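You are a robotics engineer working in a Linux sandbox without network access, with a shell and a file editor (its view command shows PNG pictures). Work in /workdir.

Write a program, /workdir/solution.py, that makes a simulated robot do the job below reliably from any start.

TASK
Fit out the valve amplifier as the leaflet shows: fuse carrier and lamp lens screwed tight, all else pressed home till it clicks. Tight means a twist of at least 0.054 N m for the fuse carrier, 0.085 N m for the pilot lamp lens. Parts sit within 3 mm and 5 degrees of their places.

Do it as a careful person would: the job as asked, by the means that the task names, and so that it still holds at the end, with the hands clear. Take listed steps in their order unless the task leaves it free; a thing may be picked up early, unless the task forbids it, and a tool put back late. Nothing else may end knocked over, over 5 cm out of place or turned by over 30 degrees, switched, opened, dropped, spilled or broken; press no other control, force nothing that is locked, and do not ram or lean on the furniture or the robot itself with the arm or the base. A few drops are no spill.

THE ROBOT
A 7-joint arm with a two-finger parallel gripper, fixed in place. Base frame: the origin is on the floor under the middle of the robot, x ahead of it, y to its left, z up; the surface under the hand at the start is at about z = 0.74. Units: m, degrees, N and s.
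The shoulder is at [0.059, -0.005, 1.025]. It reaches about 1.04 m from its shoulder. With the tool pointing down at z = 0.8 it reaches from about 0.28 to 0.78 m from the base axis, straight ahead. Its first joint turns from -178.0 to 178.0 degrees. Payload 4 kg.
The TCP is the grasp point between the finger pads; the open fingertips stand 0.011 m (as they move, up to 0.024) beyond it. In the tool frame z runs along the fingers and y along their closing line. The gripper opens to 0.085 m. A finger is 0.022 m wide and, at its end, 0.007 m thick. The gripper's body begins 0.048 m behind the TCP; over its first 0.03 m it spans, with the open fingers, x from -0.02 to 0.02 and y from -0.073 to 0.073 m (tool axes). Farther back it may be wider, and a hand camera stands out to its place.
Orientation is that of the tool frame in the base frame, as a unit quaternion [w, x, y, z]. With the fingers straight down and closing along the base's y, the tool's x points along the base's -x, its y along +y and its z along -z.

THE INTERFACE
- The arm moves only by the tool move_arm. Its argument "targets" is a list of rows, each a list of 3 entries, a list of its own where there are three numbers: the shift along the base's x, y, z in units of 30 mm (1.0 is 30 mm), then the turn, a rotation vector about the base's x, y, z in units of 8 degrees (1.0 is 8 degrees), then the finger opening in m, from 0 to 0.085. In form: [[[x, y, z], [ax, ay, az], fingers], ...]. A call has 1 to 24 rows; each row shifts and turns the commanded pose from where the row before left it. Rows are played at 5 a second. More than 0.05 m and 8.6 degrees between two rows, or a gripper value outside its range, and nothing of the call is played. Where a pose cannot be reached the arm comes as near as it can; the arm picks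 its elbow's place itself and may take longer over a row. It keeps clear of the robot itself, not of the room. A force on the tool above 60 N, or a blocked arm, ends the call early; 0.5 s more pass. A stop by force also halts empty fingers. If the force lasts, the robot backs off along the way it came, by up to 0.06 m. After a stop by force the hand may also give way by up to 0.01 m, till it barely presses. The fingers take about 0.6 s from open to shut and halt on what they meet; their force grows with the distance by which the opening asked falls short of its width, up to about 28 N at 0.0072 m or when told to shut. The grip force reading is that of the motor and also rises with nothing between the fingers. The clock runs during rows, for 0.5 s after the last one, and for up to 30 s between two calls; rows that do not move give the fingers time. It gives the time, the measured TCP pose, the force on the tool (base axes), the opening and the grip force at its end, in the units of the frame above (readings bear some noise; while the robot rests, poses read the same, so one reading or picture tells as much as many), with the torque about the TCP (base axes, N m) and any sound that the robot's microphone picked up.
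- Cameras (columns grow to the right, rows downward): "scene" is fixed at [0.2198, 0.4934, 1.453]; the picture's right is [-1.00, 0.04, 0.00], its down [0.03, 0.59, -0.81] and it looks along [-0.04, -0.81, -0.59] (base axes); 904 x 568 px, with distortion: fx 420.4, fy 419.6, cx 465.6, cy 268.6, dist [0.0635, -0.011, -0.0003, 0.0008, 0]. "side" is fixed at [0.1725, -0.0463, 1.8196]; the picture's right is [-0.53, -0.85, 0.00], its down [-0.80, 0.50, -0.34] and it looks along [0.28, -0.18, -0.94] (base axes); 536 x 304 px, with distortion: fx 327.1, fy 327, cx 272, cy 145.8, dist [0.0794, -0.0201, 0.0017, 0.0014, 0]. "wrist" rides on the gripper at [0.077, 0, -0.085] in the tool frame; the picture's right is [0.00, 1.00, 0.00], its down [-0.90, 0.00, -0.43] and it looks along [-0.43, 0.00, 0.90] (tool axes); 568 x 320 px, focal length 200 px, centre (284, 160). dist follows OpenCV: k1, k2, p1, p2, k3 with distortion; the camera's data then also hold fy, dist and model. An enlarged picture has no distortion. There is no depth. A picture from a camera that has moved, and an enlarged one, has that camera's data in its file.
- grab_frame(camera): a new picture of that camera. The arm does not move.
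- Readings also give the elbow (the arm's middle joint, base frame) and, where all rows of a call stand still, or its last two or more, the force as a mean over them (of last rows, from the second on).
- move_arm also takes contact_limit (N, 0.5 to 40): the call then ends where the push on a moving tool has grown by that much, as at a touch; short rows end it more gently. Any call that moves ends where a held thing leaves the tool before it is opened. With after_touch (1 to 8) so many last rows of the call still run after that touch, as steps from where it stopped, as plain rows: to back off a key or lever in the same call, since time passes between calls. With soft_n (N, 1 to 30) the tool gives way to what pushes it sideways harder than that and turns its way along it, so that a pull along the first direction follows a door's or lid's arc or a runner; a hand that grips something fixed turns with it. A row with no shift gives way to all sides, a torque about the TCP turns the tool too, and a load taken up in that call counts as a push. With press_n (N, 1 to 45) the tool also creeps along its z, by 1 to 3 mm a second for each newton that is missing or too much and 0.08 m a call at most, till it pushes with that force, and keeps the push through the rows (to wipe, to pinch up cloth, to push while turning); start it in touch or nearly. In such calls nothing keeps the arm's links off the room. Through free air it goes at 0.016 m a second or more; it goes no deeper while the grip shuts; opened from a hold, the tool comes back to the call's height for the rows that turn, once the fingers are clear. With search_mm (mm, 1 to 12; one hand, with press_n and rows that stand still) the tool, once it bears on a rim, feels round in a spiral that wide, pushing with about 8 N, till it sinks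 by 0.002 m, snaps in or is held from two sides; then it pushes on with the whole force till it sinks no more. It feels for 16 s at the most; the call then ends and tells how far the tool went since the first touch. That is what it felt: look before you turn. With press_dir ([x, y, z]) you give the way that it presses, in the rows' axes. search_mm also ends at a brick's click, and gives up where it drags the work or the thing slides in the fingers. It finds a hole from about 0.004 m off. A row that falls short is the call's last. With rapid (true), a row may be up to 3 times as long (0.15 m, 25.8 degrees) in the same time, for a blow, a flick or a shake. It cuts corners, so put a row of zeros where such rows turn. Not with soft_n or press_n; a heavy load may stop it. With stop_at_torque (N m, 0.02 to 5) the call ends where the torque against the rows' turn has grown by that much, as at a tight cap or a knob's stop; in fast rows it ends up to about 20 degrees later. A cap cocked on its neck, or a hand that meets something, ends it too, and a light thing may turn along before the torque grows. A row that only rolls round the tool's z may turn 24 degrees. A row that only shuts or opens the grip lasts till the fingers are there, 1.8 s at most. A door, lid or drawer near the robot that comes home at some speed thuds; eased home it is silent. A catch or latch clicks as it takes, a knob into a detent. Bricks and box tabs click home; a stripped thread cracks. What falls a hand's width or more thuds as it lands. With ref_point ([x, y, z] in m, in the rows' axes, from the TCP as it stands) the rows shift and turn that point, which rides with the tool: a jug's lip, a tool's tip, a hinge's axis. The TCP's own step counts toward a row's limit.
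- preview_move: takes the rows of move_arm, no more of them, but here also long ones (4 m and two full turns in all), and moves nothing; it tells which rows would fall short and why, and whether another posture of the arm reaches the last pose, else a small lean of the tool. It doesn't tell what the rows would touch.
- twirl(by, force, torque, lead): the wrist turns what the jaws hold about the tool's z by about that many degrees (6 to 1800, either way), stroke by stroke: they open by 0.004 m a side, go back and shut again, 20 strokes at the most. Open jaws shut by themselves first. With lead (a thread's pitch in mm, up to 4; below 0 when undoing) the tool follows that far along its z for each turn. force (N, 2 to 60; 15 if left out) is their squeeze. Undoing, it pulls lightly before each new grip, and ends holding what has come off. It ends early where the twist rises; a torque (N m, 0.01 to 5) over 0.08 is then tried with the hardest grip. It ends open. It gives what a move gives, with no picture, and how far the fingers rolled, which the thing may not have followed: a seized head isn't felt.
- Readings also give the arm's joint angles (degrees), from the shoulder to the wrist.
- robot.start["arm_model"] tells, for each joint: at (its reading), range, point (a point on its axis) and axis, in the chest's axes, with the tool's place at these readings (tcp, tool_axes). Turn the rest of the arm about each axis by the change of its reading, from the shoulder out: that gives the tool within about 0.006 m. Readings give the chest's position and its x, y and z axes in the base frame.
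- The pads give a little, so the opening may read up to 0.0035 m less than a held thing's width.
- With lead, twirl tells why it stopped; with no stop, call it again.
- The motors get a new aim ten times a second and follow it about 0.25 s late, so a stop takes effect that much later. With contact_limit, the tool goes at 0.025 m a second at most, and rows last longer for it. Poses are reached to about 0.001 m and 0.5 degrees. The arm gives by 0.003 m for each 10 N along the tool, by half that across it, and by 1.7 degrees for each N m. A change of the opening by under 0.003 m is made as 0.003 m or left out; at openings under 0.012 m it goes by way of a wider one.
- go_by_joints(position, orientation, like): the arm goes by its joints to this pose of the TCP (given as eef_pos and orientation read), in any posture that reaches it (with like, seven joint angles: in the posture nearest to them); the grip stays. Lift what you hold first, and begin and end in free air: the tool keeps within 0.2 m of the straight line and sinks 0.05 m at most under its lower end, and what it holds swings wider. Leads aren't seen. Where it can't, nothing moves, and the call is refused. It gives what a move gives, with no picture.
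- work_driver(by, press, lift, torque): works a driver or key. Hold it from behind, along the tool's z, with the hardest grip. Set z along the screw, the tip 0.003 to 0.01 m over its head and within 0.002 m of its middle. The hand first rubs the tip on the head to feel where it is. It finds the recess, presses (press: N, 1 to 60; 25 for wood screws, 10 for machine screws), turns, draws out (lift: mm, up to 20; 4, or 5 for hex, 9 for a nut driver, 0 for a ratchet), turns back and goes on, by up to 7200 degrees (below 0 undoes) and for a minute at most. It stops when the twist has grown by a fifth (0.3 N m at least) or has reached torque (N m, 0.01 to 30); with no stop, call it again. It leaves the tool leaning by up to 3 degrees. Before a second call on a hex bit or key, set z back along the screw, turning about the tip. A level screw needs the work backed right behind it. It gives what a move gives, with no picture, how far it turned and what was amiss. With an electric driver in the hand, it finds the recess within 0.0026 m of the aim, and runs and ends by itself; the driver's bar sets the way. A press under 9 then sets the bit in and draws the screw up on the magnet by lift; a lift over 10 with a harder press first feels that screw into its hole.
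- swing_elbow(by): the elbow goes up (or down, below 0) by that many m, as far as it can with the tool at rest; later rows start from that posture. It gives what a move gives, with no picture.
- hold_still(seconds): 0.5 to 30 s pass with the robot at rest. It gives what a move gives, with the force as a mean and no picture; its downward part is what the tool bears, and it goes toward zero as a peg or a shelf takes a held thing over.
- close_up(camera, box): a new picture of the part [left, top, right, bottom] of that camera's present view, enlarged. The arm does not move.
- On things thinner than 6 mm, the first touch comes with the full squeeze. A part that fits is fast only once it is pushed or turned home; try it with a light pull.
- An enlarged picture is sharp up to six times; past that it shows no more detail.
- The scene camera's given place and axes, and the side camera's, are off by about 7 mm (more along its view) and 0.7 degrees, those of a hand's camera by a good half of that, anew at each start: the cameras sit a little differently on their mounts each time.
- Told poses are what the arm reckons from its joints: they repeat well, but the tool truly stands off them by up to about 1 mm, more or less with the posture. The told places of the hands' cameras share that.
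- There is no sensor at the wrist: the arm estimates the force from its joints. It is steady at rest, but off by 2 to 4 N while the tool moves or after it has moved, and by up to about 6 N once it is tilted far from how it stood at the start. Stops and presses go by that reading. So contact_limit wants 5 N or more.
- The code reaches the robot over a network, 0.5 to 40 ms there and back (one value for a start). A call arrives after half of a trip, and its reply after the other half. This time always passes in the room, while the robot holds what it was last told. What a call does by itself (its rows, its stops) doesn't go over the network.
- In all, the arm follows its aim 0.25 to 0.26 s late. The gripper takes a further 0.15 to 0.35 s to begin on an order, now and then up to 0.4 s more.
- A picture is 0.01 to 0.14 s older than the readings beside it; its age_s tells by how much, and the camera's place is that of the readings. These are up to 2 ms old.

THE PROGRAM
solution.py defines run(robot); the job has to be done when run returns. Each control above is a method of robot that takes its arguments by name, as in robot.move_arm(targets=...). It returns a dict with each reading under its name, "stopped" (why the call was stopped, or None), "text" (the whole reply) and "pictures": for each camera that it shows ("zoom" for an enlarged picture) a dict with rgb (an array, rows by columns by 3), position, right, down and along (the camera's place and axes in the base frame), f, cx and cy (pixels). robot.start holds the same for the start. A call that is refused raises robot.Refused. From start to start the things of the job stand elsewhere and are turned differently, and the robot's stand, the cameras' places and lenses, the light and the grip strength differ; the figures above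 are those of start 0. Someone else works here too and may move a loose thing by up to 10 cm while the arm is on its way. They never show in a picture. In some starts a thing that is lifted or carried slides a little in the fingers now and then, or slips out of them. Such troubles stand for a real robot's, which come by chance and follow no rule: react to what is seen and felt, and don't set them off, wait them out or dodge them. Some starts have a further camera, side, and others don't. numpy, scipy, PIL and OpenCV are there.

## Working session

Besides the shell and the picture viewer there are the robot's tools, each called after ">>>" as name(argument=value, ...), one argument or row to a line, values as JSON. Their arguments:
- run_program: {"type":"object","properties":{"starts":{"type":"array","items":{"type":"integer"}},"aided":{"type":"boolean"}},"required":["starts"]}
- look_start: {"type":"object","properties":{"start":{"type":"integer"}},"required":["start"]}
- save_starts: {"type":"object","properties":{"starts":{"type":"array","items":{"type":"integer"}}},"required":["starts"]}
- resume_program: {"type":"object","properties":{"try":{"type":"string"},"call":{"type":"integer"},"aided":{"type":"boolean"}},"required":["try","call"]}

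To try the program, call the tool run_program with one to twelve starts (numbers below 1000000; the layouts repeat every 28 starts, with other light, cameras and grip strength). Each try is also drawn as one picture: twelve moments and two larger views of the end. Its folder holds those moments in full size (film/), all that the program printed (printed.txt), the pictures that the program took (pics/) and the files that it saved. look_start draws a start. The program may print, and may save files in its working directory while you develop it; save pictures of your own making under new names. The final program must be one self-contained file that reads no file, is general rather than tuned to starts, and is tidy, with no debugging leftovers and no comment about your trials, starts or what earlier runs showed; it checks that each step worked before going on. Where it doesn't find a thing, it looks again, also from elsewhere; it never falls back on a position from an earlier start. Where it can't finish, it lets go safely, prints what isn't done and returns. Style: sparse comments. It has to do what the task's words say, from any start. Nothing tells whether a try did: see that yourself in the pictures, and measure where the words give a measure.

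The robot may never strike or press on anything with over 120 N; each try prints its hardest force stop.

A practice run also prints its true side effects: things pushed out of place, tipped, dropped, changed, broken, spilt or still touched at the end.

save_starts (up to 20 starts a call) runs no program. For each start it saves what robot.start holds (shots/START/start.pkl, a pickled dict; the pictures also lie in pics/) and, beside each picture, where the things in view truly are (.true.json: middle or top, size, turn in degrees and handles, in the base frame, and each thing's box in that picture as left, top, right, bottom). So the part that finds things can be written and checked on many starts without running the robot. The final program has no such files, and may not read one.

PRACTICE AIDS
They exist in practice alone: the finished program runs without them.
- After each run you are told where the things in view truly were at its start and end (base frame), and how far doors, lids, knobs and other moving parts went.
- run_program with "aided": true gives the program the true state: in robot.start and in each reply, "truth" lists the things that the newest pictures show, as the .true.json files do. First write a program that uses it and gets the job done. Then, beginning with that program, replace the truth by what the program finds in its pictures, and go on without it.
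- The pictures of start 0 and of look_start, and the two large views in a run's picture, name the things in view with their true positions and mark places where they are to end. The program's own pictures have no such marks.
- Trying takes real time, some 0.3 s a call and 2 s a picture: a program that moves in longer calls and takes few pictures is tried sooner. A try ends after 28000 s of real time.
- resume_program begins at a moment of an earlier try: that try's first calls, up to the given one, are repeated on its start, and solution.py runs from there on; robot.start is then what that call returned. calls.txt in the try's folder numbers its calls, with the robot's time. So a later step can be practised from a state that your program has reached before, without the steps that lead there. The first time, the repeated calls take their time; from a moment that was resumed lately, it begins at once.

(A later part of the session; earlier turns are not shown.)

```bash
cd /workdir; cat src/k_hands.py src/l_main.py
```

```text
# ---------------------------------------------------------------- handling a part

TOUCH, PROBE, MOST_PUSH = 6, 10, 36  # N
STIFFNESS = 1.5 / MM


def squared(load):
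    """A part in the tool frame, as the shutting fingers centre it."""
    across = load.frame[:, 1] if load.kind is HANDLE else load.axis
    load = load.moved(np.zeros(3), np.cross(across, unit(across * [1, 0, 1])))
    if load.kind is HANDLE:
        return load.moved(-load.at(BAR_HEIGHT)[1] * EY)
    return replace(load, frame=np.c_[np.cross(EY, load.axis), EY, load.axis]).moved(-load.middle[1] * EY)


class Hands:
    """Takes parts up, puts them down, presses and screws them."""

    def __init__(self, scout, planner):
        self.scout, self.planner = scout, planner
        self.arm, self.world, self.mover = planner.arm, planner.world, planner.mover
        self.idle_force = np.zeros(3)
        self.source = None

    @property
    def held(self):
        return self.arm.load.carried(self.arm.p, self.arm.r)

    @property
    def grasp(self):
        load = self.arm.load
        return Grasp(-load.foot @ load.frame, load.frame.T, round(self.arm.width, 4))

    def grip(self, part, pick):
        arm, name = self.arm, part.kind.name
        arm.fingers(pick.opening)
        self.planner.failed.append(pick)
        if not self.mover.travel(pick.start, pick.r, rest=2):
            raise Trouble(f"no way to the {name}")
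        self.scout.confirm(part)
        arm.line(pick.p, pick.r, step=0.008, contact_limit=8, rest=0)
        if np.linalg.norm(arm.p - pick.p) > 0.003:
            arm.line(pick.start)
            raise Trouble(f"something is in the way of the {name}")
        arm.fingers(0)
        if abs(arm.width - pick.grasp.width) > 0.0035:
            arm.fingers(pick.opening)
            arm.line(pick.start)
            raise Lost(f"the fingers missed the {name}")
        self.planner.failed.pop()
        self.world.loose.remove(part)
        self.source, arm.load = pick, squared(pick.settled.seen_from(arm.p, arm.r))

    def take(self, part, pick):
        self.grip(part, pick)
        self.arm.line(self.arm.aim[0] + way_up(pick.settled), step=0.008)

    def hover(self, grasp, target, lift, without=None):
        """Brings the hand to over the target; gives the tool's pose at the target."""
        arm = self.arm
        for _, p, r in self.planner.places(grasp, target, lift, without)[:8]:
            leaves = not grasp.width or self.planner.way_out(p, r, grasp.width + 2 * SIDE_GAP, target) is not None
            if leaves and self.mover.travel(p + lift, r, rest=2):
                self.idle_force, arm.snapped = arm.force, False
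                return p, r
        raise Trouble(f"no way to the seat of the {target.kind.name}")

    def ease(self):
        """Takes the push off."""
        self.arm.line(self.arm.p + 0.5 * MM * UP, self.arm.r)

    def let_go(self):
        """Opens and draws back; gives the part as it was left."""
        arm, part = self.arm, self.held
        self.ease()
        arm.load = None
        for spare in (0.014, 0.009, 2 * SIDE_GAP):
            opening = min(arm.width + spare, FULL_OPEN)
            away = self.planner.way_out(arm.p, arm.r, opening, part)
            if away is not None:
                break
        self.world.loose.append(part)
        arm.fingers(opening)
        arm.play([STILL] * 2)
        arm.line(arm.p - 0.04 * arm.r[:, 2] if away is None else away, step=0.012)
        return part

    def lower(self, p, r):
        """Lets the load down at this pose of the tool, if there is a way to it."""
        if not self.mover.travel(p + 0.018 * UP, r):
            return None
        self.arm.line(p - 0.008 * UP, r, step=0.004, contact_limit=TOUCH)
        return self.let_go()

    def put_down(self):
        """Lays the load in the open; failing that, where it came from or right below the hand."""
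        arm = self.arm
        for p, r in [*self.planner.lay_downs(self.grasp)[:12], (self.source.p, self.source.r)]:
            part = self.lower(p, r)
            if part:
                return part
        arm.line(arm.p + (TABLE - 0.005 - self.held.skin()[:, 2].min()) * UP, step=0.004, contact_limit=TOUCH)
        return self.let_go()

    def push(self, over, floor, most):
        """Pushes down step by step till it clicks, the tool is at that height or the force is that much.

        The arm yields sideways as it pushes; each step takes that back, so that it stays over the point.
        """
        arm = self.arm
        for _ in range(45):
            force = arm.force - self.idle_force
            if arm.snapped or arm.p[2] < floor or force[2] > most:
                break
            drift = (arm.p - over - force / STIFFNESS) * [1, 1, 0] * (force[2] > 2)
            arm.play([(-0.5 * drift.clip(-0.003, 0.003) - 2 * MM * UP, np.zeros(3)), STILL])

    def enter(self, seat, p, r):
        """Lowers the load till it is in the mouth of its seat; gives the tool's place when it is home."""
        arm = self.arm
        shallow = p[2] + 0.6 * (seat.rim - seat.home.foot[2])
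        for _ in range(2):
            arm.line(p - MM * UP, r, step=0.005, contact_limit=TOUCH, rest=0)
            touched = arm.p[2]
            self.push(p, p[2] - 0.003, PROBE)
            if arm.snapped or arm.p[2] < max(touched - 1.5 * MM, shallow):
                return p
            self.ease()
            ended = arm.play([STILL] * 4, press_n=PROBE, press_dir=(-UP).tolist(), search_mm=6)
            found = np.r_[arm.p[:2], p[2]] if arm.p[2] < touched - 1.2 * MM else None
            if arm.snapped or ended and found is not None:
                return found if found is not None and seat.home.kind.length < 0.05 else p
            arm.line(arm.p + (p[2] - arm.p[2]) * UP + way_down(seat), step=0.008)
            arm.sync()
            if found is None:
                break
            p = found
            arm.line(p + way_down(seat), r)
        raise Trouble("it does not find its way in")

    def insert(self, seat):
        """Sets the load into its seat and, unless it is to be screwed, presses it home."""
        p, r = self.hover(self.grasp, seat.home, way_down(seat))
        self.scout.in_hand(self.arm.load)
        p = self.enter(seat, p, r)
        if not seat.torque:
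            self.push(p, p[2] - 0.003, MOST_PUSH)

    def press_on(self, part, seat):
        """Presses a part that stands in its seat home with the shut fingertips."""
        arm, kind = self.arm, seat.home.kind
        arm.line(arm.p + 0.02 * UP)
        arm.fingers(0)
        top = BAR_HEIGHT + BAR.radius if kind is HANDLE else kind.length
        tip = Grasp(top * UP - tip_reach(0) * hand_axes(0, 4)[:, 2], hand_axes(0, 4), 0)
        p, r = self.hover(tip, seat.home, (part.foot[2] - seat.home.foot[2] + 0.02) * UP, part)
        arm.line(p, r, step=0.005, contact_limit=TOUCH, rest=0)
        self.push(p, p[2] - 0.003, MOST_PUSH)
        home = arm.snapped or abs(arm.p[2] - p[2]) < 1.2 * MM
        self.ease()
        arm.line(p + 0.03 * UP, r)
        if not home:
            raise Trouble("it does not click home")

    def regrip(self, part):
        """Takes a part that stands in its seat from straight above."""
        pick = self.planner.pick(part, lambda grasps: np.where([grasp.tilt < 6 for grasp in grasps], 0, np.inf))
        if pick is None:
            raise Trouble("no room to turn it")
        self.grip(part, pick)
        self.idle_force = self.arm.force

    def screw(self, seat):
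        """Turns the load home till the wrist feels the torque."""
        arm, rolled = self.arm, 0
        self.push(arm.p, arm.p[2] - 0.005, 4)
        for _ in range(3):
            reply = arm.call("twirl", by=900, force=25, torque=seat.torque, lead=1.0)
            arm.opening = arm.width
            rolled += abs(reply["fingers rolled"])
            if "rose to the torque" in reply["text"]:
                break
        else:
            raise Trouble("it does not get tight")
        if rolled < 500 and self.held.foot[2] > seat.home.foot[2] + 1.5 * MM:
            arm.call("twirl", by=-rolled - 120, force=25, lead=-1.0)
            arm.fingers(0)
            raise Trouble("it sticks on its thread")


# ---------------------------------------------------------------- the job

ATTEMPTS = 9
FITS_OVER = {LENS: BULB, SHIELD: SMALL}


class Fitter:
    def __init__(self, robot):
        self.arm, self.world = Arm(robot), World()
        self.mover = Mover(self.arm, self.world)
        self.eyes = Eyes(self.mover)
        self.scout, self.planner = Scout(self.eyes), Planner(self.mover)
        self.hands = Hands(self.scout, self.planner)
        self.open_seats = list(SEATS)
        self.stale = True

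    def parts_for(self, seat):
        """The loose parts that suit the seat; for what is missing it looks again from elsewhere."""
        for surveys in itertools.count():
            parts = [part for part in self.world.loose if part.kind is seat.home.kind]
            if parts and not self.stale or surveys == 3:
                return parts
            self.scout.survey(self.open_seats)
            self.stale = not surveys and len(self.world.loose) < len(self.open_seats)

    def move_out(self, part):
        """Lays a part in the open, if the hand can get at it."""
        pick = self.planner.pick_to_move(part)
        if pick is None:
            return None
        self.hands.take(part, pick)
        return self.hands.put_down()

    def clear_way(self, part):
        """Moves a neighbour that keeps the hand from the part."""
        loose = self.world.loose
        near = [other for other in sorted(loose, key=lambda other: distance_to([other], part.middle))
                if other is not part][:5]
        for group in [[other] for other in near] + [near[:count] for count in range(2, len(near) + 1)]:
            self.world.loose = [other for other in loose if other not in group]
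            helps = self.planner.pick_to_move(part)
            self.world.loose = loose
            for other in group[::-1] if helps else ():
                if self.planner.pick_to_move(other):
                    return self.move_out(self.scout.examine(other))
        raise Trouble(f"the {part.kind.name} is out of the hand's reach")

    def fetch(self, part, seat):
        """Gets a measured part into the hand, held so that it can go on its seat."""
        for _ in range(5):
            pick = self.planner.pick_for(part, seat)
            if pick:
                return self.hands.take(part, pick)
            moved = self.move_out(part)
            if moved is None:
                self.clear_way(part)
            part = self.scout.examine(moved or part)
        raise Trouble(f"no grasp suits the {part.kind.name}")

    def choose(self, parts, seat):
        def cost(part):
            if stands_in(part, seat):
                return -1
            pick = self.planner.pick_for(part, seat)
            return pick.cost if pick else 100 - part.score
        return min(parts, key=cost) if len(parts) > 1 else parts[0]

    def fit(self, seat, parts, afresh):
        """Puts one of the parts on the seat; unless afresh, one that already stands in it is only made fast."""
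        arm, hands = self.arm, self.hands
        part, clicked = self.scout.examine(self.choose(parts, seat)), False
        if afresh or not stands_in(part, seat):
            self.fetch(part, seat)
            hands.insert(seat)
            clicked = arm.snapped
            if not seat.torque or hands.grasp.tilt > 6:
                part = hands.let_go()
                if not clicked:
                    part = self.scout.examine(part)
                    if not stands_in(part, seat):
                        raise Trouble("it does not stand in its seat")
        if seat.torque:
            if arm.load is None:
                hands.regrip(part)
            hands.screw(seat)
            part = hands.let_go()
        elif not clicked:
            hands.press_on(part, seat)
        self.world.loose.remove(part)
        self.world.fitted.append(seat.home)
        self.open_seats.remove(seat)

    def free_hand(self):
        if self.arm.load is not None:
            self.arm.play([STILL] * 2)
            seated = any(stands_in(self.hands.held, seat) for seat in self.open_seats)
            self.hands.let_go() if seated else self.hands.put_down()

    def attend(self, seat):
        if any(other.home.kind is FITS_OVER.get(seat.home.kind) and other.label == seat.label
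               for other in self.open_seats):
            return
        self.planner.failed = []
        for attempt in range(ATTEMPTS):
            try:
                self.free_hand()
                parts = self.parts_for(seat)
                if parts:
                    self.fit(seat, parts, afresh=attempt % 3 == 2)
                return
            except Trouble as trouble:
                print(f"{seat.home.kind.name}, {seat.label}: {trouble}")
                self.stale |= isinstance(trouble, Lost) or attempt % 3 == 2

    def work(self):
        locate_bench(self.arm, self.eyes)
        for seat in SEATS:
            self.attend(seat)
        self.free_hand()
        self.mover.travel(np.array([0, -0.2, 1.0]), hand_axes(90))


def run(robot):
    fitter = Fitter(robot)
    try:
        fitter.work()
    except Trouble as trouble:
        print(trouble)
    for seat in fitter.open_seats:
        print(f"not done: {seat.home.kind.name}, {seat.label}")
```

```bash
cd /workdir; cat dev/main.py dev/hooks.py dev/off.py dev/ed.py dev/S dev/L dev/tile.py dev/build.py dev/stub.sh
```

```text
exec(open('/workdir/dev/exp.py').read())
import json,os,traceback,builtins
from PIL import Image
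CFG=json.load(open('/workdir/dev/cfg.json'))
LOG=open('log.txt','w'); T0=time.time()
KN={k.name:k for k in ALL}
def log(*a): builtins.print(*a,file=LOG,flush=True)
SAID={}
def print(*a):
    log('PRINT',*a); SAID[a[0]]=SAID.get(a[0],0)+1
    if SAID[a[0]]>=CFG.get('same',3) and not a[0].startswith('('): raise Abort('same')
class Spy:
    def __init__(s,robot): s.robot=robot; s.start=robot.start; s.n=0; s.w={}; s.truth=[]; s.F=None; s.Refused=robot.Refused; s.t=0
    def __getattr__(s,k):
        f=getattr(s.robot,k)
        def g(**a):
            t0=time.time(); r=f(**a); s.w[k]=s.w.get(k,0)+time.time()-t0; s.n+=1; s.t=r.get('time',s.t)
            if r.get('pictures'): s.truth=r.get('truth',[])
            skip=('time','eef_pos','orientation','force','ft_torque','width','grasp_force','joint angles','elbow','joints allow','chest','mean force')
            extra=[l for l in r['text'].split('\n') if not l.startswith(skip)]
            if s.F and 'eef_pos' in r and k not in('close_up','grab_frame'):
                A=s.F.arm; p=(np.array(r['eef_pos'])-A.origin)@A.axes*1000
                log(f"    c{s.n} t{s.t:.0f} {k} {len(a.get('targets',[])) or ''} {({x:y for x,y in a.items() if x not in('targets','press_dir','like','position','orientation')}) or ''} p {p.round(1)} F {(np.array(r.get('mean force',r['force']))@A.axes).round(1)} w {r['width']*1000:.1f} J {np.round(r['joint angles']).astype(int).tolist()}",extra or '')
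            elif any('heard' in l for l in extra): log('    c',s.n,k,extra)
            return r
        return g
def true_of(part):
    A=SPY.F.arm; T=[t for t in things(A,SPY.truth,TN[part.kind])]
    return min(T,key=lambda t:np.linalg.norm(t['c']-part.middle),default=None)
def vs(part,r=None):
    t=true_of(part)
    if t is None: return 'no truth'
    e=(part.middle-t['c'])*1000
    return f"err {(e if r is None else e@r).round(1)} tilt {angle_between(part.axis,UP):.1f}/{t['tilt']}"
NP=[0]
def pic(name,views,parts):
    NP[0]+=1
    if CFG.get('pics',1): Image.fromarray(np.hstack([overlay(v,parts) for v in views])).save(f'{NP[0]:03d}_{name}.jpg',quality=90)
    return NP[0]
def dump(name,views,**k):
    if CFG.get('dump',1): pickle.dump(dict(k,cast=SPY.F.scout.cast,views=[dict({a:b for a,b in v.picture.items()},at=v.at,axes=v.axes,hand=v.hand,tag='') for v in views]),open(f'{NP[0]:03d}_{name}.pkl','wb'))
def ser(p): return (p.kind.name,p.foot,p.frame,p.score)
def des(t): return Part(KN[t[0]],*t[1:])
def gd(k): return f"tilt {k.grasp.tilt:3.0f} cam{'+' if k.grasp.r[2,0]>0 else '-'} w {k.grasp.width*1000:.0f} open {k.opening*1000:.0f} h {(k.grasp.p+tip_reach(k.grasp.width)*k.grasp.r[:,2])[2]*1000:.0f} lean {angle_between(k.r[:,2],-UP):3.0f} cost {k.cost:.1f}"
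def hook(cls,name):
    def deco(g):
        f=getattr(cls,name); setattr(cls,name,lambda s,*a,**k:g(f,s,*a,**k))
    return deco
exec(open('/workdir/dev/hooks.py').read())
_locate=locate_bench
def locate_bench(arm,eyes):
    F=SPY.F; n=None
    if CFG.get('resume'):
        S=pickle.load(open(CFG['resume'],'rb')); eyes.mount=S['mount']; arm.reading=SPY.robot.start; arm.aim=arm.p,arm.r; arm.set_bench(*S['bench']); arm.opening=S['opening']
        W=F.world; W.loose=[des(t) for t in S['loose']]; W.heaps=S['heaps']; W.unseen=[]; F.scout.cast=S['cast']; F.stale=S['stale']; SPY.n=S['n']
        W.fitted=[s.home for i,s in enumerate(SEATS) if i not in S['open']]; F.open_seats=[SEATS[i] for i in S['open']]
        CFG['seats']=[i for i in CFG.get('seats') or range(19) if i>=S['seat']]
        return
    if CFG.get('cached'):
        n=which(SPY)
        if n is not None and os.path.exists(f'/workdir/data/{n}/found.pkl'):
            o,yaw,eyes.mount=pickle.load(open(f'/workdir/dev/cal{n}.pkl','rb')); arm.set_bench(o,yaw)
            W=F.world; W.loose=[des(t) for t in pickle.load(open(f'/workdir/data/{n}/found.pkl','rb'))]; W.heaps=pickle.load(open(f'/workdir/data/{n}/heap.pkl','rb')); W.unseen=[]
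            F.scout.cast=colour_cast(loadviews(f'/workdir/data/{n}/shots.pkl')[:20:4],W); F.stale=False
            arm.by_joints(np.array([0,-0.2,1.0]),hand_axes(90,0)); return
    _locate(arm,eyes); log('bench',arm.origin,arm.yaw,eyes.mount,'shoulder',arm.kin.shoulder)
@hook(Fitter,'__init__')
def _(f,s,robot): f(s,robot); SPY.F=s
@hook(Fitter,'attend')
def _(f,s,seat):
    i=SEATS.index(seat)
    if CFG.get('seats') and i not in CFG['seats']: return
    W=s.world; pickle.dump(dict(first=SPY.start,mount=s.eyes.mount,bench=(s.arm.origin,s.arm.yaw),opening=s.arm.opening,loose=[ser(p) for p in W.loose],heaps=W.heaps,cast=s.scout.cast,stale=s.stale,n=SPY.n,seat=i,open=[SEATS.index(x) for x in s.open_seats]),open(f'state{i}.pkl','wb'))
    log(f'== seat {i} {seat.home.kind.name} {seat.label} call {SPY.n} sim {SPY.t:.0f} real {time.time()-T0:.0f}')
    return f(s,seat)
_run=run
def run(robot):
    global SPY
    SPY=Spy(robot)
    if CFG.get('resume'): SPY.start=pickle.load(open(CFG['resume'],'rb'))['first']
    try:
        if CFG.get('seats'):
            F=Fitter(SPY); F.work()
        else: _run(SPY)
    except Exception:
        log(traceback.format_exc()); builtins.print(traceback.format_exc()[-120:])
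    builtins.print(len(SPY.F.open_seats),'open;',str(SAID)[:500])
    log(f'END sim {SPY.t:.0f} real {time.time()-T0:.0f} calls {SPY.n} cpu {time.process_time():.0f} wait {({k:round(v) for k,v in SPY.w.items()})}')
@hook(Scout,'survey')
def _(f,s,wanted):
    log('  survey'); seen=[]; g=s.eyes.go_and_see
    def spy(*a,**k): v=g(*a,**k); seen.append(v); return v
    s.eyes.go_and_see=spy
    try: f(s,wanted)
    finally: del s.eyes.go_and_see
    NP[0]+=1; dump('survey',seen,fitted=[ser(p) for p in s.world.fitted],wanted=[k.home.kind.name for k in wanted])
    log(f'  survey #{NP[0]} found {len(s.world.loose)}/{len(wanted)}'); [log('      ',desc(p)) for p in s.world.loose]
@hook(Scout,'examine')
def _(f,s,part):
    try: b=f(s,part)
    except Trouble:
        k=pic('lost',s.views,[part]); dump('examine',s.views,part=ser(part),others=[ser(p) for p in s.others(part)]); log(f'  examine #{k} LOST',desc(part),vs(part)); raise
    k=pic('examine',s.views,[b]); t=true_of(b); dump('examine',s.views,part=ser(part),others=[ser(p) for p in s.others(b)],truth=t)
    log(f'  examine #{k}',desc(b),vs(b),'moved',((b.middle-part.middle)*1000).round(1),round(angle_between(b.axis,part.axis))); return b
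@hook(Scout,'look')
def _(f,s,*a,**k): s.last=f(s,*a,**k); return s.last
@hook(Scout,'confirm')
def _(f,s,part):
    s.last=None
    try: return f(s,part)
    finally:
      if s.last is not None:
        g,=s.guesses(part,[s.last],[part.axis]); e=snap_to_edges(part,[s.last],(EX,EY),[],others=s.others(part))
        k=pic('confirm',[s.last],[part]); dump('confirm',[s.last],part=ser(part),others=[ser(p) for p in s.others(part)],truth=true_of(part))
        log(f'  confirm #{k} region {g.score:.2f} off {((g.middle-part.middle)*1000).round(1)} edge {e.score:.2f} off {((e.middle-part.middle)*1000).round(1)}',vs(part))
@hook(Scout,'in_hand')
def _(f,s,load):
    b=f(s,load); A=s.arm; w0,w1=load.carried(A.p,A.r),b.carried(A.p,A.r)
    k=pic('held',[s.last],[w1]); dump('held',[s.last],part=ser(w0),truth=true_of(w0))
    log(f'  held #{k} edge {b.score:.2f} foot shift {((w1.foot-w0.foot)*1000).round(1)} turn {angle_between(b.axis,load.axis):.1f} | before',vs(w0),'| after',vs(w1)); return b
@hook(Hands,'take')
def _(f,s,part,pick): log('  take',gd(pick),'at',(pick.p*1000).round(1)); return f(s,part,pick)
@hook(Hands,'hover')
def _(f,s,*a):
    p,r=f(s,*a); log('  hover',(p*1000).round(1),'lean',round(angle_between(r[:,2],-UP)),'az',round(bearing(r[:,0]))); return p,r
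@hook(Hands,'put_down')
def _(f,s,*a): log('  put_down'); b=f(s,*a); log('  put at',desc(b)); return b
@hook(Fitter,'fit')
def _(f,s,seat,*a,**k):
    f(s,seat,*a,**k)
    v=s.scout.look(seat.home); k=pic('done',[v],[seat.home]); dump('done',[v],part=ser(seat.home),truth=true_of(seat.home)); log(f'  done #{k}',vs(seat.home))

@hook(Hands,'press_on')
def _(f,s,*a): print('(press_on)'); return f(s,*a)
@hook(Fitter,'clear_way')
def _(f,s,*a): log('  clear_way'); return f(s,*a)
class Abort(Exception): pass
@hook(Fitter,'free_hand')
def _(f,s,*a):
    if time.time()-T0>CFG.get('limit',3000): raise Abort('time')
    return f(s,*a)
exec(open('/workdir/dev/exp.py').read())
import os
from PIL import Image
KN={k.name:k for k in ALL}
def des(t): return Part(KN[t[0]],*t[1:])
def mkview(s):
    v=View.__new__(View); v.picture=s; v.rgb=s['rgb']; v.focal=np.array([s['f'],s.get('fy',s['f'])]); v.centre=np.array([s['cx'],s['cy']])-0.5
    v.dist=s.get('dist'); v.at=s['at']; v.axes=s['axes']; v.hand=s.get('hand'); return v
def loaddump(f):
    D=pickle.load(open(f,'rb')); W=World(); W.unseen=[]
    D['V']=[sort_pixels(mkview(s),W,D['cast']) for s in D['views']]
    S=Scout.__new__(Scout); S.world=W; S.cast=D['cast']; D['S']=S
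    if 'part' in D: D['P']=des(D['part']); W.loose=[D['P']]+[des(t) for t in D.get('others',[])]
    return D
def dumps(pat,kind): return sorted(glob.glob(f'/workdir/runs/{pat}*/*_{kind}.pkl'))
def nm(f): return '/'.join(f.split('/')[-2:]).replace('_start','s').split('_')[0]
def sub(f,a,b,c=1):
    f='/workdir/src/'+f if '/' not in f else f
    s=open(f).read(); assert s.count(a)>=1,(f,a); open(f,'w').write(s.replace(a,b) if c==0 else s.replace(a,b,c))
def between(f,a,b,new):
    f='/workdir/src/'+f if '/' not in f else f
    s=open(f).read(); i=s.index(a); j=s.index(b,i) if b else len(s); open(f,'w').write(s[:i]+new+s[j:])
#!/usr/bin/env python3
# summary of a batch: final errors, in-hand errors, sounds
import sys,glob,re
for d in sorted(glob.glob(f'/workdir/runs/{sys.argv[1]}*')):
    L=open(d+'/log.txt').read().split('\n'); out=[]; seat=''
    for l in L:
        if l.startswith('== seat'): seat=l.split()[2]
        m=re.search(r'done #(\d+) err \[(.*?)\] tilt [\d.]+/(\d+)',l)
        if m:
            e=[float(x) for x in m[2].split()]; n=sum(x*x for x in e)**.5
            if n<30 and (n>1.8 or int(m[3])>2): out.append(f's{seat} done#{m[1]} {e} t{m[3]}')
        m=re.search(r'held #(\d+).*before err \[(.*?)\] tilt [\d.]+/(\d+)',l)
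        if m:
            e=[float(x) for x in m[2].split()]; n=sum(x*x for x in e)**.5
            if n<30 and (n>2.5 or int(m[3])>3): out.append(f's{seat} held#{m[1]} {e} t{m[3]}')
        m=re.search(r"c(\d+) .*heard: ([^']*)",l)
        if m and m[2]!='snap': out.append(f's{seat} c{m[1]} {m[2]}')
    print(d.split('/')[-1],'search',sum('search_mm' in l for l in L),'put',sum('put at' in l for l in L),'|','; '.join(out))
#!/bin/bash
# L run from to [width] : log slice with calls
sed -n "/$2/,/$3/p" /workdir/runs/$1*/log.txt | grep -v "^       " | sed 's/move_arm //; s/the force on the tool changed by as much as was asked/touch/; s/the commanded pose .*//; s/^    c/c/' | cut -c1-${4:-190}
import sys,glob
from PIL import Image,ImageDraw
d=sys.argv[1]; d=glob.glob('/workdir/runs/'+d+'*')[-1] if not d.startswith('/') else d
W=int(sys.argv[3]) if len(sys.argv)>3 else 1704
ims=[]
for k in sys.argv[2].split(','):
    f=glob.glob(f'{d}/{int(k):03d}_*.jpg')[0]; im=Image.open(f); ImageDraw.Draw(im).text((4,4),f.split('/')[-1],fill=(0,255,255)); ims.append(im)
x=y=0; out=Image.new('RGB',(1704,320*len(ims)))
for im in ims:
    if x+im.width>1704: x=0;y+=320
    out.paste(im,(x,y)); x+=im.width
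out=out.crop((0,0,1704,y+320)); out.resize((W,out.height*W//1704),Image.LANCZOS).save('/workdir/tmp/a.png')
import glob,sys
s=''.join(open(f).read().rstrip('\n')+'\n\n\n' for f in sorted(glob.glob('/workdir/src/*.py'))).rstrip('\n')+'\n'
open(sys.argv[1] if len(sys.argv)>1 else '/workdir/solution.py','w').write(s)
echo "exec(open('/workdir/dev/main.py').read())" > /workdir/solution.py
```

```bash
cd /workdir; grep -n "PRINT\|^END" runs/017_start{6,13,5,4,11,7,12,0,3,8}/log.txt | sed 's/runs.017_//; s/.log.txt//' | cut -c1-170
```

```text
start6:98:PRINT fuse carrier, FUSE: no way to the seat of the fuse carrier
start6:378:PRINT small valve, ECC83 1: a small valve is not where it was
start6:780:PRINT handle, left grommets: a handle is not where it was
start6:820:PRINT handle, left grommets: the handle is out of the hand's reach
start6:827:PRINT handle, left grommets: the handle is out of the hand's reach
start6:894:PRINT handle, right grommets: a handle is not where it was
start6:928:PRINT handle, right grommets: the handle is out of the hand's reach
start6:934:PRINT handle, right grommets: the handle is out of the hand's reach
start6:973:PRINT handle, right grommets: the handle is out of the hand's reach
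start6:979:PRINT handle, right grommets: a handle is not where it was
start6:1015:PRINT handle, right grommets: the handle is out of the hand's reach
start6:1052:END sim 2115 real 2243 calls 1088 cpu 133 wait {'go_by_joints': 3, 'move_arm': 1642, 'close_up': 172, 'swing_elbow': 89, 'twirl': 204}
start13:47:PRINT fuse carrier, FUSE: the fingers missed the fuse carrier
start13:745:PRINT handle, right grommets: a handle seems to have been moved
start13:774:END sim 1473 real 1565 calls 755 cpu 98 wait {'go_by_joints': 2, 'move_arm': 1142, 'close_up': 118, 'swing_elbow': 51, 'twirl': 153}
start5:300:PRINT cream knob, dial 5: a cream knob is not where it was
start5:557:PRINT valve shield, ECC83 3: it does not find its way in
start5:584:PRINT valve shield, ECC83 3: the valve shield slipped out
start5:800:PRINT (press_on)
start5:846:END sim 1619 real 1792 calls 856 cpu 108 wait {'go_by_joints': 2, 'hold_still': 1, 'grab_frame': 2, 'move_arm': 1333, 'close_up': 140, 'swing_elbow': 55, 'twir
start4:117:PRINT cream knob, dial 1: a cream knob seems to have been moved
start4:123:PRINT cream knob, dial 1: a cream knob is not where it was
start4:300:PRINT cream knob, dial 5: a cream knob seems to have been moved
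start4:414:PRINT small valve, ECC83 3: it does not find its way in
start4:470:PRINT (press_on)
start4:492:PRINT small valve, ECC83 3: it does not click home
start4:534:PRINT (press_on)
start4:555:PRINT small valve, ECC83 3: it does not click home
start4:599:PRINT (press_on)
start4:621:PRINT small valve, ECC83 3: it does not click home
start4:627:PRINT (press_on)
start4:649:PRINT small valve, ECC83 3: it does not click home
start4:683:END sim 1220 real 1325 calls 645 cpu 66 wait {'go_by_joints': 4, 'move_arm': 983, 'close_up': 92, 'swing_elbow': 37, 'twirl': 144}
start11:458:PRINT valve shield, ECC83 1: it does not find its way in
start11:767:END sim 1418 real 1645 calls 758 cpu 82 wait {'go_by_joints': 2, 'hold_still': 1, 'grab_frame': 2, 'move_arm': 1258, 'close_up': 102, 'swing_elbow': 39, 'twir
start7:442:PRINT valve shield, ECC83 2: a valve shield seems to have been moved
start7:451:PRINT valve shield, ECC83 2: a valve shield is not where it was
start7:732:END sim 1383 real 1602 calls 740 cpu 87 wait {'go_by_joints': 3, 'hold_still': 1, 'grab_frame': 2, 'move_arm': 1144, 'close_up': 115, 'swing_elbow': 43, 'twirl
start12:674:END sim 1213 real 1416 calls 656 cpu 63 wait {'go_by_joints': 3, 'move_arm': 1052, 'close_up': 89, 'swing_elbow': 37, 'twirl': 168}
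start0:457:PRINT valve shield, ECC83 3: it does not find its way in
start0:744:END sim 1394 real 1589 calls 719 cpu 77 wait {'go_by_joints': 3, 'move_arm': 1235, 'close_up': 86, 'swing_elbow': 39, 'twirl': 146}
start3:447:PRINT valve shield, ECC83 2: it does not find its way in
start3:716:END sim 1344 real 1518 calls 708 cpu 83 wait {'go_by_joints': 3, 'hold_still': 1, 'grab_frame': 2, 'move_arm': 1102, 'close_up': 101, 'swing_elbow': 44, 'twirl
start8:500:PRINT valve shield, ECC83 3: it does not find its way in
start8:739:END sim 1351 real 1656 calls 714 cpu 71 wait {'go_by_joints': 3, 'move_arm': 1270, 'close_up': 90, 'swing_elbow': 40, 'twirl': 179}
```

```bash
cd /workdir; grep -v "^    c\|^       " runs/017_start6/log.txt | cut -c1-200 | sed -n '1,200p' | grep -v "confirm\|done #\|hover" | cut -c1-170 | head -120
```

```text
== seat 0 pilot bulb PILOT call 1 sim 6 real 3
  examine #1 pilot bulb  [385.7 -15.  787.2] az -108 tilt   0.0 sc 0.23 err [ 1.2 -0.1 -0.5] tilt 0.0/0 moved [ 0.9 -0.4 -0.8] 14
  take tilt   4 cam+ w 12 open 28 h 14 lean   4 cost 1.5 at [384.9 -16.5 812.8]
  held #3 edge 0.22 foot shift [ 0.  -1.1  0.2] turn 0.7 | before err [ 0.5  0.6 -0.9] tilt 0.0/5 | after err [ 0.5 -0.3 -0.7] tilt 0.7/5
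== seat 1 fuse carrier FUSE call 28 sim 51 real 63
  examine #5 fuse carrie [237.2 109.3 761.9] az  -46 tilt  90.2 sc 0.28 err [ 1.1 -0.4 -0.8] tilt 90.2/90 moved [ 0.9  0.1 -0.3] 5
  clear_way
  examine #6 handle      [250.5  19.7 791.9] az  160 tilt   0.0 sc 0.31 no truth moved [ 0.5 -0.3 -0.1] 0
  take tilt  57 cam+ w 12 open 28 h 58 lean  57 cost 3.4 at [241.5   9.1 829.4]
  put_down
  put at handle      [  50.1 -230.4  747.9] az  -90 tilt  72.1 sc 0.31
  examine #8 fuse carrie [237.3 109.2 761.5] az  -46 tilt  89.8 sc 0.28 err [ 1.1 -0.5 -1.2] tilt 89.8/90 moved [ 0.1 -0.1 -0.4] 0
  take tilt  75 cam- w 18 open 50 h 28 lean  15 cost 5.5 at [242.1  98.2 781.7]
  put_down
  put at fuse carrie [ 399.8 -289.5  747.4] az  -90 tilt  90.4 sc 0.28
  examine #10 fuse carrie [ 400.7 -289.2  749.1] az  -90 tilt  92.0 sc 0.31 err [0.9 0.1 0.4] tilt 92.0/90 moved [0.9 0.3 1.7] 2
  take tilt  45 cam- w 18 open 34 h 31 lean  47 cost 5.1 at [ 400.7 -316.2  767.8]
PRINT fuse carrier, FUSE: no way to the seat of the fuse carrier
  put_down
  put at fuse carrie [ 400.  -289.5  748.8] az  -90 tilt  90.0 sc 0.31
  examine #12 fuse carrie [ 400.7 -290.8  749.1] az  -89 tilt  92.2 sc 0.26 err [ 0.9 -0.1  0.4] tilt 92.2/90 moved [ 0.7 -1.3  0.3] 2
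  take tilt  45 cam- w 18 open 34 h 31 lean  47 cost 5.2 at [ 401.  -317.9  767.7]
  held #14 edge 0.18 foot shift [-0.4 -0.6 -0.5] turn 1.0 | before err [-0.5  0.2  0.8] tilt 0.2/2 | after err [-1.  -0.8  0.3] tilt 0.9/2
  examine #15 fuse carrie [122.7  65.9 806.1] az  -28 tilt   0.0 sc 0.36 err [ 1.1 -0.  -0.6] tilt 0.0/0 moved [ 0.9 -1.2 -1.3] 1
== seat 2 lamp lens PILOT call 156 sim 372 real 386
  examine #18 lamp lens   [ 293.6 -177.   754.5] az  172 tilt   0.0 sc 0.33 err [ 1.9 -0.3 -0.2] tilt 0.0/0 moved [ 0.9 -0.2 -1.5] 7
  take tilt   0 cam- w 25 open 41 h 8 lean   0 cost 1.2 at [ 293.6 -177.   772.1]
  held #20 edge 0.12 foot shift [-0.   0.6 -2.3] turn 3.8 | before err [ 0.  -0.1 -0.3] tilt 0.4/0 | after err [ 0.  -0.5 -2.6] tilt 3.6/0
== seat 3 cream knob dial 1 call 183 sim 470 real 511
  examine #22 cream knob  [ 272.3 -227.2  748.8] az  161 tilt   0.0 sc 0.28 err [ 1.1 -0.3  0.1] tilt 0.0/0 moved [ 0.3  0.1 -1. ] 1
  take tilt   0 cam- w 19 open 35 h 8 lean   0 cost 1.0 at [ 272.3 -227.2  771.7]
  held #24 edge 0.19 foot shift [ 0.1 -0.3 -1.2] turn 3.9 | before err [ 0.5 -0.4 -0.4] tilt 0.2/0 | after err [ 0.7 -1.3 -1.6] tilt 4.0/0
== seat 4 black knob dial 2 call 205 sim 507 real 543
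  examine #26 black knob  [240.5 -73.9 762.9] az -120 tilt   0.0 sc 0.26 err [ 1.  -0.5  0.2] tilt 0.0/0 moved [ 0.6  0.1 -0.2] 0
  take tilt   0 cam- w 19 open 35 h 8 lean   0 cost 1.0 at [240.5 -73.9 785.8]
  held #28 edge 0.16 foot shift [ 0.7 -2.6 -1.9] turn 4.6 | before err [-0.2  0.3 -0.5] tilt 0.2/0 | after err [ 0.3 -1.6 -2.5] tilt 4.7/0
== seat 5 black knob dial 3 call 230 sim 549 real 586
  examine #30 black knob  [ 315.4 -235.   748.5] az  -81 tilt   0.0 sc 0.29 err [ 1.  -0.2 -0.2] tilt 0.0/0 moved [ 0.5  0.2 -1.3] 2
  take tilt   0 cam- w 19 open 35 h 8 lean   0 cost 1.0 at [ 315.4 -235.   771.3]
  held #32 edge 0.10 foot shift [ 0.3 -1.  -1.2] turn 3.4 | before err [-0.5  0.6 -0.7] tilt 0.1/0 | after err [-0.1 -1.  -1.9] tilt 3.6/0
== seat 6 black knob dial 4 call 255 sim 590 real 628
  examine #34 black knob  [ 184.5 -217.9  748.6] az -126 tilt   0.0 sc 0.29 err [ 1.7 -0.2 -0. ] tilt 0.0/0 moved [ 0.9  0.  -1.4] 3
  take tilt   0 cam- w 19 open 35 h 8 lean   0 cost 1.0 at [ 184.5 -217.9  771.5]
  held #36 edge 0.13 foot shift [-0.  -2.3 -1.6] turn 3.6 | before err [-0.5 -0.3 -0.4] tilt 0.4/0 | after err [-0.5 -2.  -2.1] tilt 4.0/0
== seat 7 cream knob dial 5 call 280 sim 630 real 666
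  examine #38 cream knob  [ 433.4 -168.3  754. ] az  -75 tilt  40.6 sc 0.34 err [404.6 -96.4 -61.6] tilt 40.6/0 moved [ 0.2  0.6 -0.8] 6
  take tilt   0 cam- w 19 open 35 h 8 lean  41 cost 1.0 at [ 437.2 -182.7  771.4]
  held #40 edge 0.10 foot shift [ 0.  -0.8 -1.6] turn 3.2 | before err [48.1 -0.4 19.4] tilt 0.3/0 | after err [48.1 -1.7 17.8] tilt 3.2/0
== seat 8 small valve ECC83 1 call 306 sim 674 real 720
  examine #42 small valve [-257.8  -64.7  789.1] az -101 tilt   0.0 sc 0.33 err [ 0.5 -0.2 -0.6] tilt 0.0/0 moved [0.2 0.2 0.2] 2
  take tilt   0 cam- w 21 open 37 h 26 lean   0 cost 0.1 at [-257.8  -64.7  811.9]
  held #44 edge 0.20 foot shift [ 0.3 -1.1 -4.7] turn 3.3 | before err [ 0.5 -1.   0.5] tilt 0.3/1 | after err [ 1.2 -3.6 -4.2] tilt 3.0/1
  examine #45 LOST small valve [-119.5  -14.   841.3] az  -40 tilt   3.1 sc 0.33 err [-21.1  23.9  27.6] tilt 3.1/90
PRINT small valve, ECC83 1: a small valve is not where it was
  survey
  survey #46 found 11/11
  examine #47 small valve [-323.8  -64.6  789.5] az  -14 tilt   0.0 sc 0.35 err [ 1.  -0.1 -0.2] tilt 0.0/0 moved [0.1 0.4 0.5] 3
  take tilt   4 cam+ w 21 open 37 h 26 lean   4 cost 0.3 at [-322.9  -66.1  812.2]
  held #49 edge 0.16 foot shift [ 1.9 -1.9 -2.3] turn 0.3 | before err [ 0.4 -0.4 -0.3] tilt 0.4/0 | after err [ 2.4 -2.4 -2.7] tilt 0.1/0
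== seat 9 small valve ECC83 2 call 450 sim 938 real 1046
  examine #51 small valve [-390.   -64.7  789.8] az  -56 tilt   0.0 sc 0.35 err [ 0.5 -0.9  0.1] tilt 0.0/0 moved [-0.3  0.7  0.9] 3
  take tilt  15 cam+ w 21 open 37 h 24 lean  15 cost 0.5 at [-387.   -67.7  810.1]
  held #53 edge 0.18 foot shift [ 0.2 -0.7 -2.8] turn 0.0 | before err [-0.5 -0.8  1. ] tilt 0.2/0 | after err [-0.4 -1.5 -1.8] tilt 0.2/0
== seat 10 small valve ECC83 3 call 480 sim 985 real 1101
  examine #55 small valve [-98.  -38.3 813.2] az  -89 tilt  89.4 sc 0.26 err [ 0.4 -0.4 -0.5] tilt 89.4/90 moved [-0.5 -1.2 -2.3] 8
  take tilt  75 cam+ w 21 open 37 h 31 lean  14 cost 4.2 at [-97.8 -47.9 833.4]
  held #57 edge 0.14 foot shift [0.7 2.8 0.5] turn 5.0 | before err [0.1 1.9 1.5] tilt 0.1/1 | after err [0.3 2.3 1.8] tilt 4.9/1
== seat 11 valve shield ECC83 1 call 513 sim 1040 real 1167
  examine #59 valve shiel [-324.  -131.4  783.4] az  -63 tilt   0.0 sc 0.38 err [ 0.8 -0.4 -0.3] tilt 0.0/0 moved [ 0.5  3.  -1. ] 5
  take tilt   0 cam- w 28 open 44 h 29 lean   0 cost 0.5 at [-324.  -131.4  806.3]
  held #61 edge 0.15 foot shift [-1.1  4.1  1.8] turn 4.8 | before err [-0.5 -0.4 -0.4] tilt 0.3/0 | after err [-1.   1.4  1.3] tilt 4.5/0
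== seat 12 valve shield ECC83 2 call 553 sim 1111 real 1262
  examine #63 valve shiel [-349.2 -207.3  753. ] az  150 tilt  89.7 sc 0.43 err [ 0.4 -0.7 -0.7] tilt 89.7/90 moved [-0.3 -0.3 -1.5] 2
  take tilt  75 cam+ w 28 open 44 h 36 lean  15 cost 3.3 at [-359.7 -201.1  772.8]
  held #65 edge 0.10 foot shift [-1.4 -5.3  2.5] turn 4.2 | before err [-0.2  2.4 -2.1] tilt 0.2/3 | after err [-1.1 -0.8  0.3] tilt 4.4/3
== seat 13 valve shield ECC83 3 call 589 sim 1173 real 1351
  examine #67 valve shiel [-295.9 -196.3  753.2] az  122 tilt  90.1 sc 0.32 err [ 0.7 -0.2 -0.5] tilt 90.1/90 moved [-0.3 -0.7 -0.9] 2
  take tilt  75 cam+ w 28 open 44 h 36 lean  15 cost 3.3 at [-302.4 -185.8  772.9]
  held #69 edge 0.22 foot shift [-2.8  4.9 -3.3] turn 2.3 | before err [-0.2  0.7 -1.1] tilt 0.2/0 | after err [-2.4  4.5 -4.4] tilt 2.1/0
== seat 14 rectifier 5Y3 call 630 sim 1246 real 1448
  examine #71 rectifier   [-323.9    5.5  804.4] az  -96 tilt   0.0 sc 0.26 err [ 0.7 -0.7  0.7] tilt 0.0/0 moved [ 0.2 -0.7 -0.2] 2
  take tilt  15 cam+ w 39 open 55 h 56 lean  15 cost 1.5 at [-322.     2.2  834.2]
  held #73 edge 0.11 foot shift [ 0.  -5.2  4. ] turn 4.6 | before err [-0.8 -0.3 -1.6] tilt 0.3/4 | after err [-0.8 -1.6  2.2] tilt 4.3/4
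== seat 15 power valve left 6V6 call 670 sim 1313 real 1547
  examine #75 power valve [-174.6 -139.4  769.1] az   29 tilt  90.9 sc 0.22 err [ 1.  -0.5  0.4] tilt 90.9/92 moved [ 0.4 -0.3 -0.3] 2
  take tilt  75 cam+ w 29 open 35 h 49 lean  22 cost 3.9 at [-159.8 -137.1  787.9]
  held #77 edge 0.13 foot shift [-0.6  1.  -4.5] turn 2.5 | before err [0.2 0.2 1.5] tilt 0.3/1 | after err [-1.3  2.8 -3.1] tilt 2.6/1
== seat 16 power valve right 6V6 call 704 sim 1371 real 1631
  examine #79 power valve [-220.1   53.7  769. ] az  134 tilt  91.0 sc 0.23 err [0.6 0.2 0.4] tilt 91.0/92 moved [-0.5  0.7 -0.4] 0
  take tilt 110 cam+ w 29 open 45 h 70 lean  19 cost 4.5 at [-234.7   68.6  787.8]
  put_down
  put at power valve [-299.4 -260.4  755.4] az  -90 tilt  89.8 sc 0.23
  examine #81 power valve [-299.3 -262.   754.1] az  -91 tilt  92.7 sc 0.23 err [ 0.9 -0.2 -0.6] tilt 92.7/92 moved [ 0.1 -1.6 -1.3] 3
  take tilt  30 cam- w 29 open 45 h 42 lean  63 cost 1.3 at [-299.6 -283.7  765. ]
  held #83 edge 0.12 foot shift [-0.2 -0.1  0.7] turn 4.8 | before err [0.9 0.5 0.4] tilt 0.4/1 | after err [-2.7 -0.5  0.9] tilt 5.1/1
== seat 17 handle left grommets call 762 sim 1477 real 1754
  examine #85 LOST handle      [  58.7 -257.3  774.5] az   83 tilt 175.3 sc 0.51 no truth
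PRINT handle, left grommets: a handle is not where it was
  survey
  survey #86 found 2/2
  examine #87 handle      [   8.3 -222.6  769.8] az  174 tilt 176.9 sc 0.12 no truth moved [-1.6  4.  -4.4] 1
  clear_way
PRINT handle, left grommets: the handle is out of the hand's reach
  examine #88 handle      [  47.6 -256.9  773.5] az   93 tilt 175.6 sc 0.13 no truth moved [ 0.2  0.2 -1.5] 2
  clear_way
PRINT handle, left grommets: the handle is out of the hand's reach
  survey
  survey #89 found 2/2
  examine #90 handle      [310.1  19.8 792. ] az  171 tilt   0.0 sc 0.29 no truth moved [ 0.1 -0.2  0. ] 0
  take tilt  20 cam+ w 12 open 28 h 55 lean  20 cost 0.7 at [310.1  14.1 836. ]
  held #92 edge 0.09 foot shift [-0.  -8.5 -2. ] turn 5.0 | before no truth | after no truth
== seat 18 handle right grommets call 909 sim 1755 real 1984
  examine #94 LOST handle      [  43.6 -256.7  774.7] az   81 tilt 175.6 sc 0.45 no truth
PRINT handle, right grommets: a handle is not where it was
  survey
  survey #95 found 1/1
  examine #96 handle      [  61.  -257.   773.6] az   78 tilt 175.2 sc 0.11 no truth moved [ 0.5  0.2 -1.3] 0
  clear_way
PRINT handle, right grommets: the handle is out of the hand's reach
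  examine #97 handle      [  61.1 -254.6  768.1] az  -25 tilt 180.0 sc 0.12 no truth moved [ 0.1  2.3 -5.6] 5
```

```bash
cd /workdir; python3 dev/tile.py 017_start6 85,87,88,94 1500; dev/L 017_start6 "examine #6 " "examine #8" 170
```

```text
  examine #6 handle      [250.5  19.7 791.9] az  160 tilt   0.0 sc 0.31 no truth moved [ 0.5 -0.3 -0.1] 0
  take tilt  57 cam+ w 12 open 28 h 58 lean  57 cost 3.4 at [241.5   9.1 829.4]
c43 t86 1  p [210.5  20.4 891.9] F [ 0.4 -0.5 -0.9] w 28.8 J [-49, 65, -19, 36, 47, 86, 79] 
c44 t93 24  p [207.1   4.2 945.3] F [ 2.  -2.4 -0.3] w 28.8 J [-11, 47, 50, 103, -36, -5, 47] 
c45 t96 8  p [222.7 -12.9 848.1] F [ 1.  -1.5 -1.1] w 28.8 J [-17, 56, 41, 106, -37, -17, 42] 
  confirm #7 region 0.27 off [0. 0. 0.] edge 0.38 off [-0.4  0.5  0. ] no truth
c47 t98 6 {'contact_limit': 8} p [240.9   8.8 828.8] F [ 1.2 -0.6 -1. ] w 28.8 J [-20, 60, 40, 102, -36, -17, 41] 
c48 t100 1  p [241.1   8.8 829.2] F [ 1.8 -0.4 -0.9] w 12.0 J [-20, 60, 40, 102, -36, -17, 41] 
c49 t101 5  p [240.9   9.4 845.6] F [ 1.6 -1.6 -2.8] w 12.0 J [-19, 58, 42, 102, -36, -15, 42] 
  put_down
c50 t104 swing_elbow  {'by': 0.15} p [241.1   9.4 845.5] F [ 1.6 -1.1 -2.2] w 12.0 J [-34, 52, 17, 101, -58, -28, 76] ['out of reach, approached as far as the arm can: ro
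c51 t109 24  p [ 115.1 -173.6  911.3] F [ 0.9 -1.3 -0.1] w 12.0 J [-50, 28, -4, 97, 10, 48, 154] 
c52 t113 18  p [  39.2 -263.2  793.1] F [ 0.9 -1.5 -2.3] w 12.0 J [-8, 47, 0, 120, 70, 50, 158] 
c53 t116 9 {'contact_limit': 6} p [  39.1 -263.2  768.1] F [ 0.9 -2.3  2.1] w 12.0 J [-7, 51, 0, 120, 72, 49, 154] 
c54 t116 2  p [  39.  -263.4  768.6] F [ 0.6 -1.1 -1.1] w 12.0 J [-7, 51, 0, 120, 72, 49, 154] 
c55 t118 1  p [  38.8 -263.2  768.8] F [ 0.5 -1.1 -0.4] w 17.6 J [-7, 51, 0, 120, 72, 49, 154] 
c56 t119 2  p [  38.8 -263.2  768.8] F [ 0.6 -0.9  0.6] w 17.6 J [-7, 51, 0, 120, 72, 49, 154] 
c57 t120 6  p [  13.3 -277.4  796.1] F [ 1.  -0.4 -1.6] w 17.6 J [-5, 47, -3, 119, 66, 53, 158] 
  put at handle      [  50.1 -230.4  747.9] az  -90 tilt  72.1 sc 0.31
c58 t126 24  p [  79.3 -190.9  841.4] F [ 0.5 -0.4 -1.2] w 17.6 J [-17, 49, 23, 83, 10, 68, 69] 
c59 t131 24  p [215.  -22.8 994. ] F [-0.9 -0.9 -1.2] w 17.6 J [-58, 58, 41, 30, -54, 104, -77] 
c60 t133 9  p [225.5  25.1 852.5] F [ 0.1 -0.9 -0.1] w 17.6 J [-60, 72, 40, 23, -57, 95, -76] 
c62 t135 swing_elbow  {'by': 0.15} p [225.5  25.2 852.9] F [ 0.4 -1.6 -0.8] w 17.6 J [-61, 72, 31, 23, -49, 93, -77] ['out of reach, approached as far as the arm can: row
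c63 t140 24  p [246.9  19.4 866.7] F [ 0.9 -1.1 -1. ] w 17.6 J [-42, 68, 30, 32, -2, 82, 79] 
c64 t142 6  p [244.3  30.7 879.7] F [ 0.9  0.2 -1.4] w 17.6 J [-39, 68, 32, 32, 1, 80, 96] 
c66 t143 swing_elbow  {'by': 0.15} p [244.4  30.6 879.8] F [ 0.6  0.3 -1.3] w 17.6 J [-40, 67, 30, 32, 2, 80, 96] ['out of reach, approached as far as the arm can: row 1'
c67 t147 17  p [132.7  78.9 891.8] F [ 1.4 -0.1 -1. ] w 17.6 J [-45, 65, 26, 27, -25, 80, 12] 
  examine #8 fuse carrie [237.3 109.2 761.5] az  -46 tilt  89.8 sc 0.28 err [ 1.1 -0.5 -1.2] tilt 89.8/90 moved [ 0.1 -0.1 -0.4] 0
```

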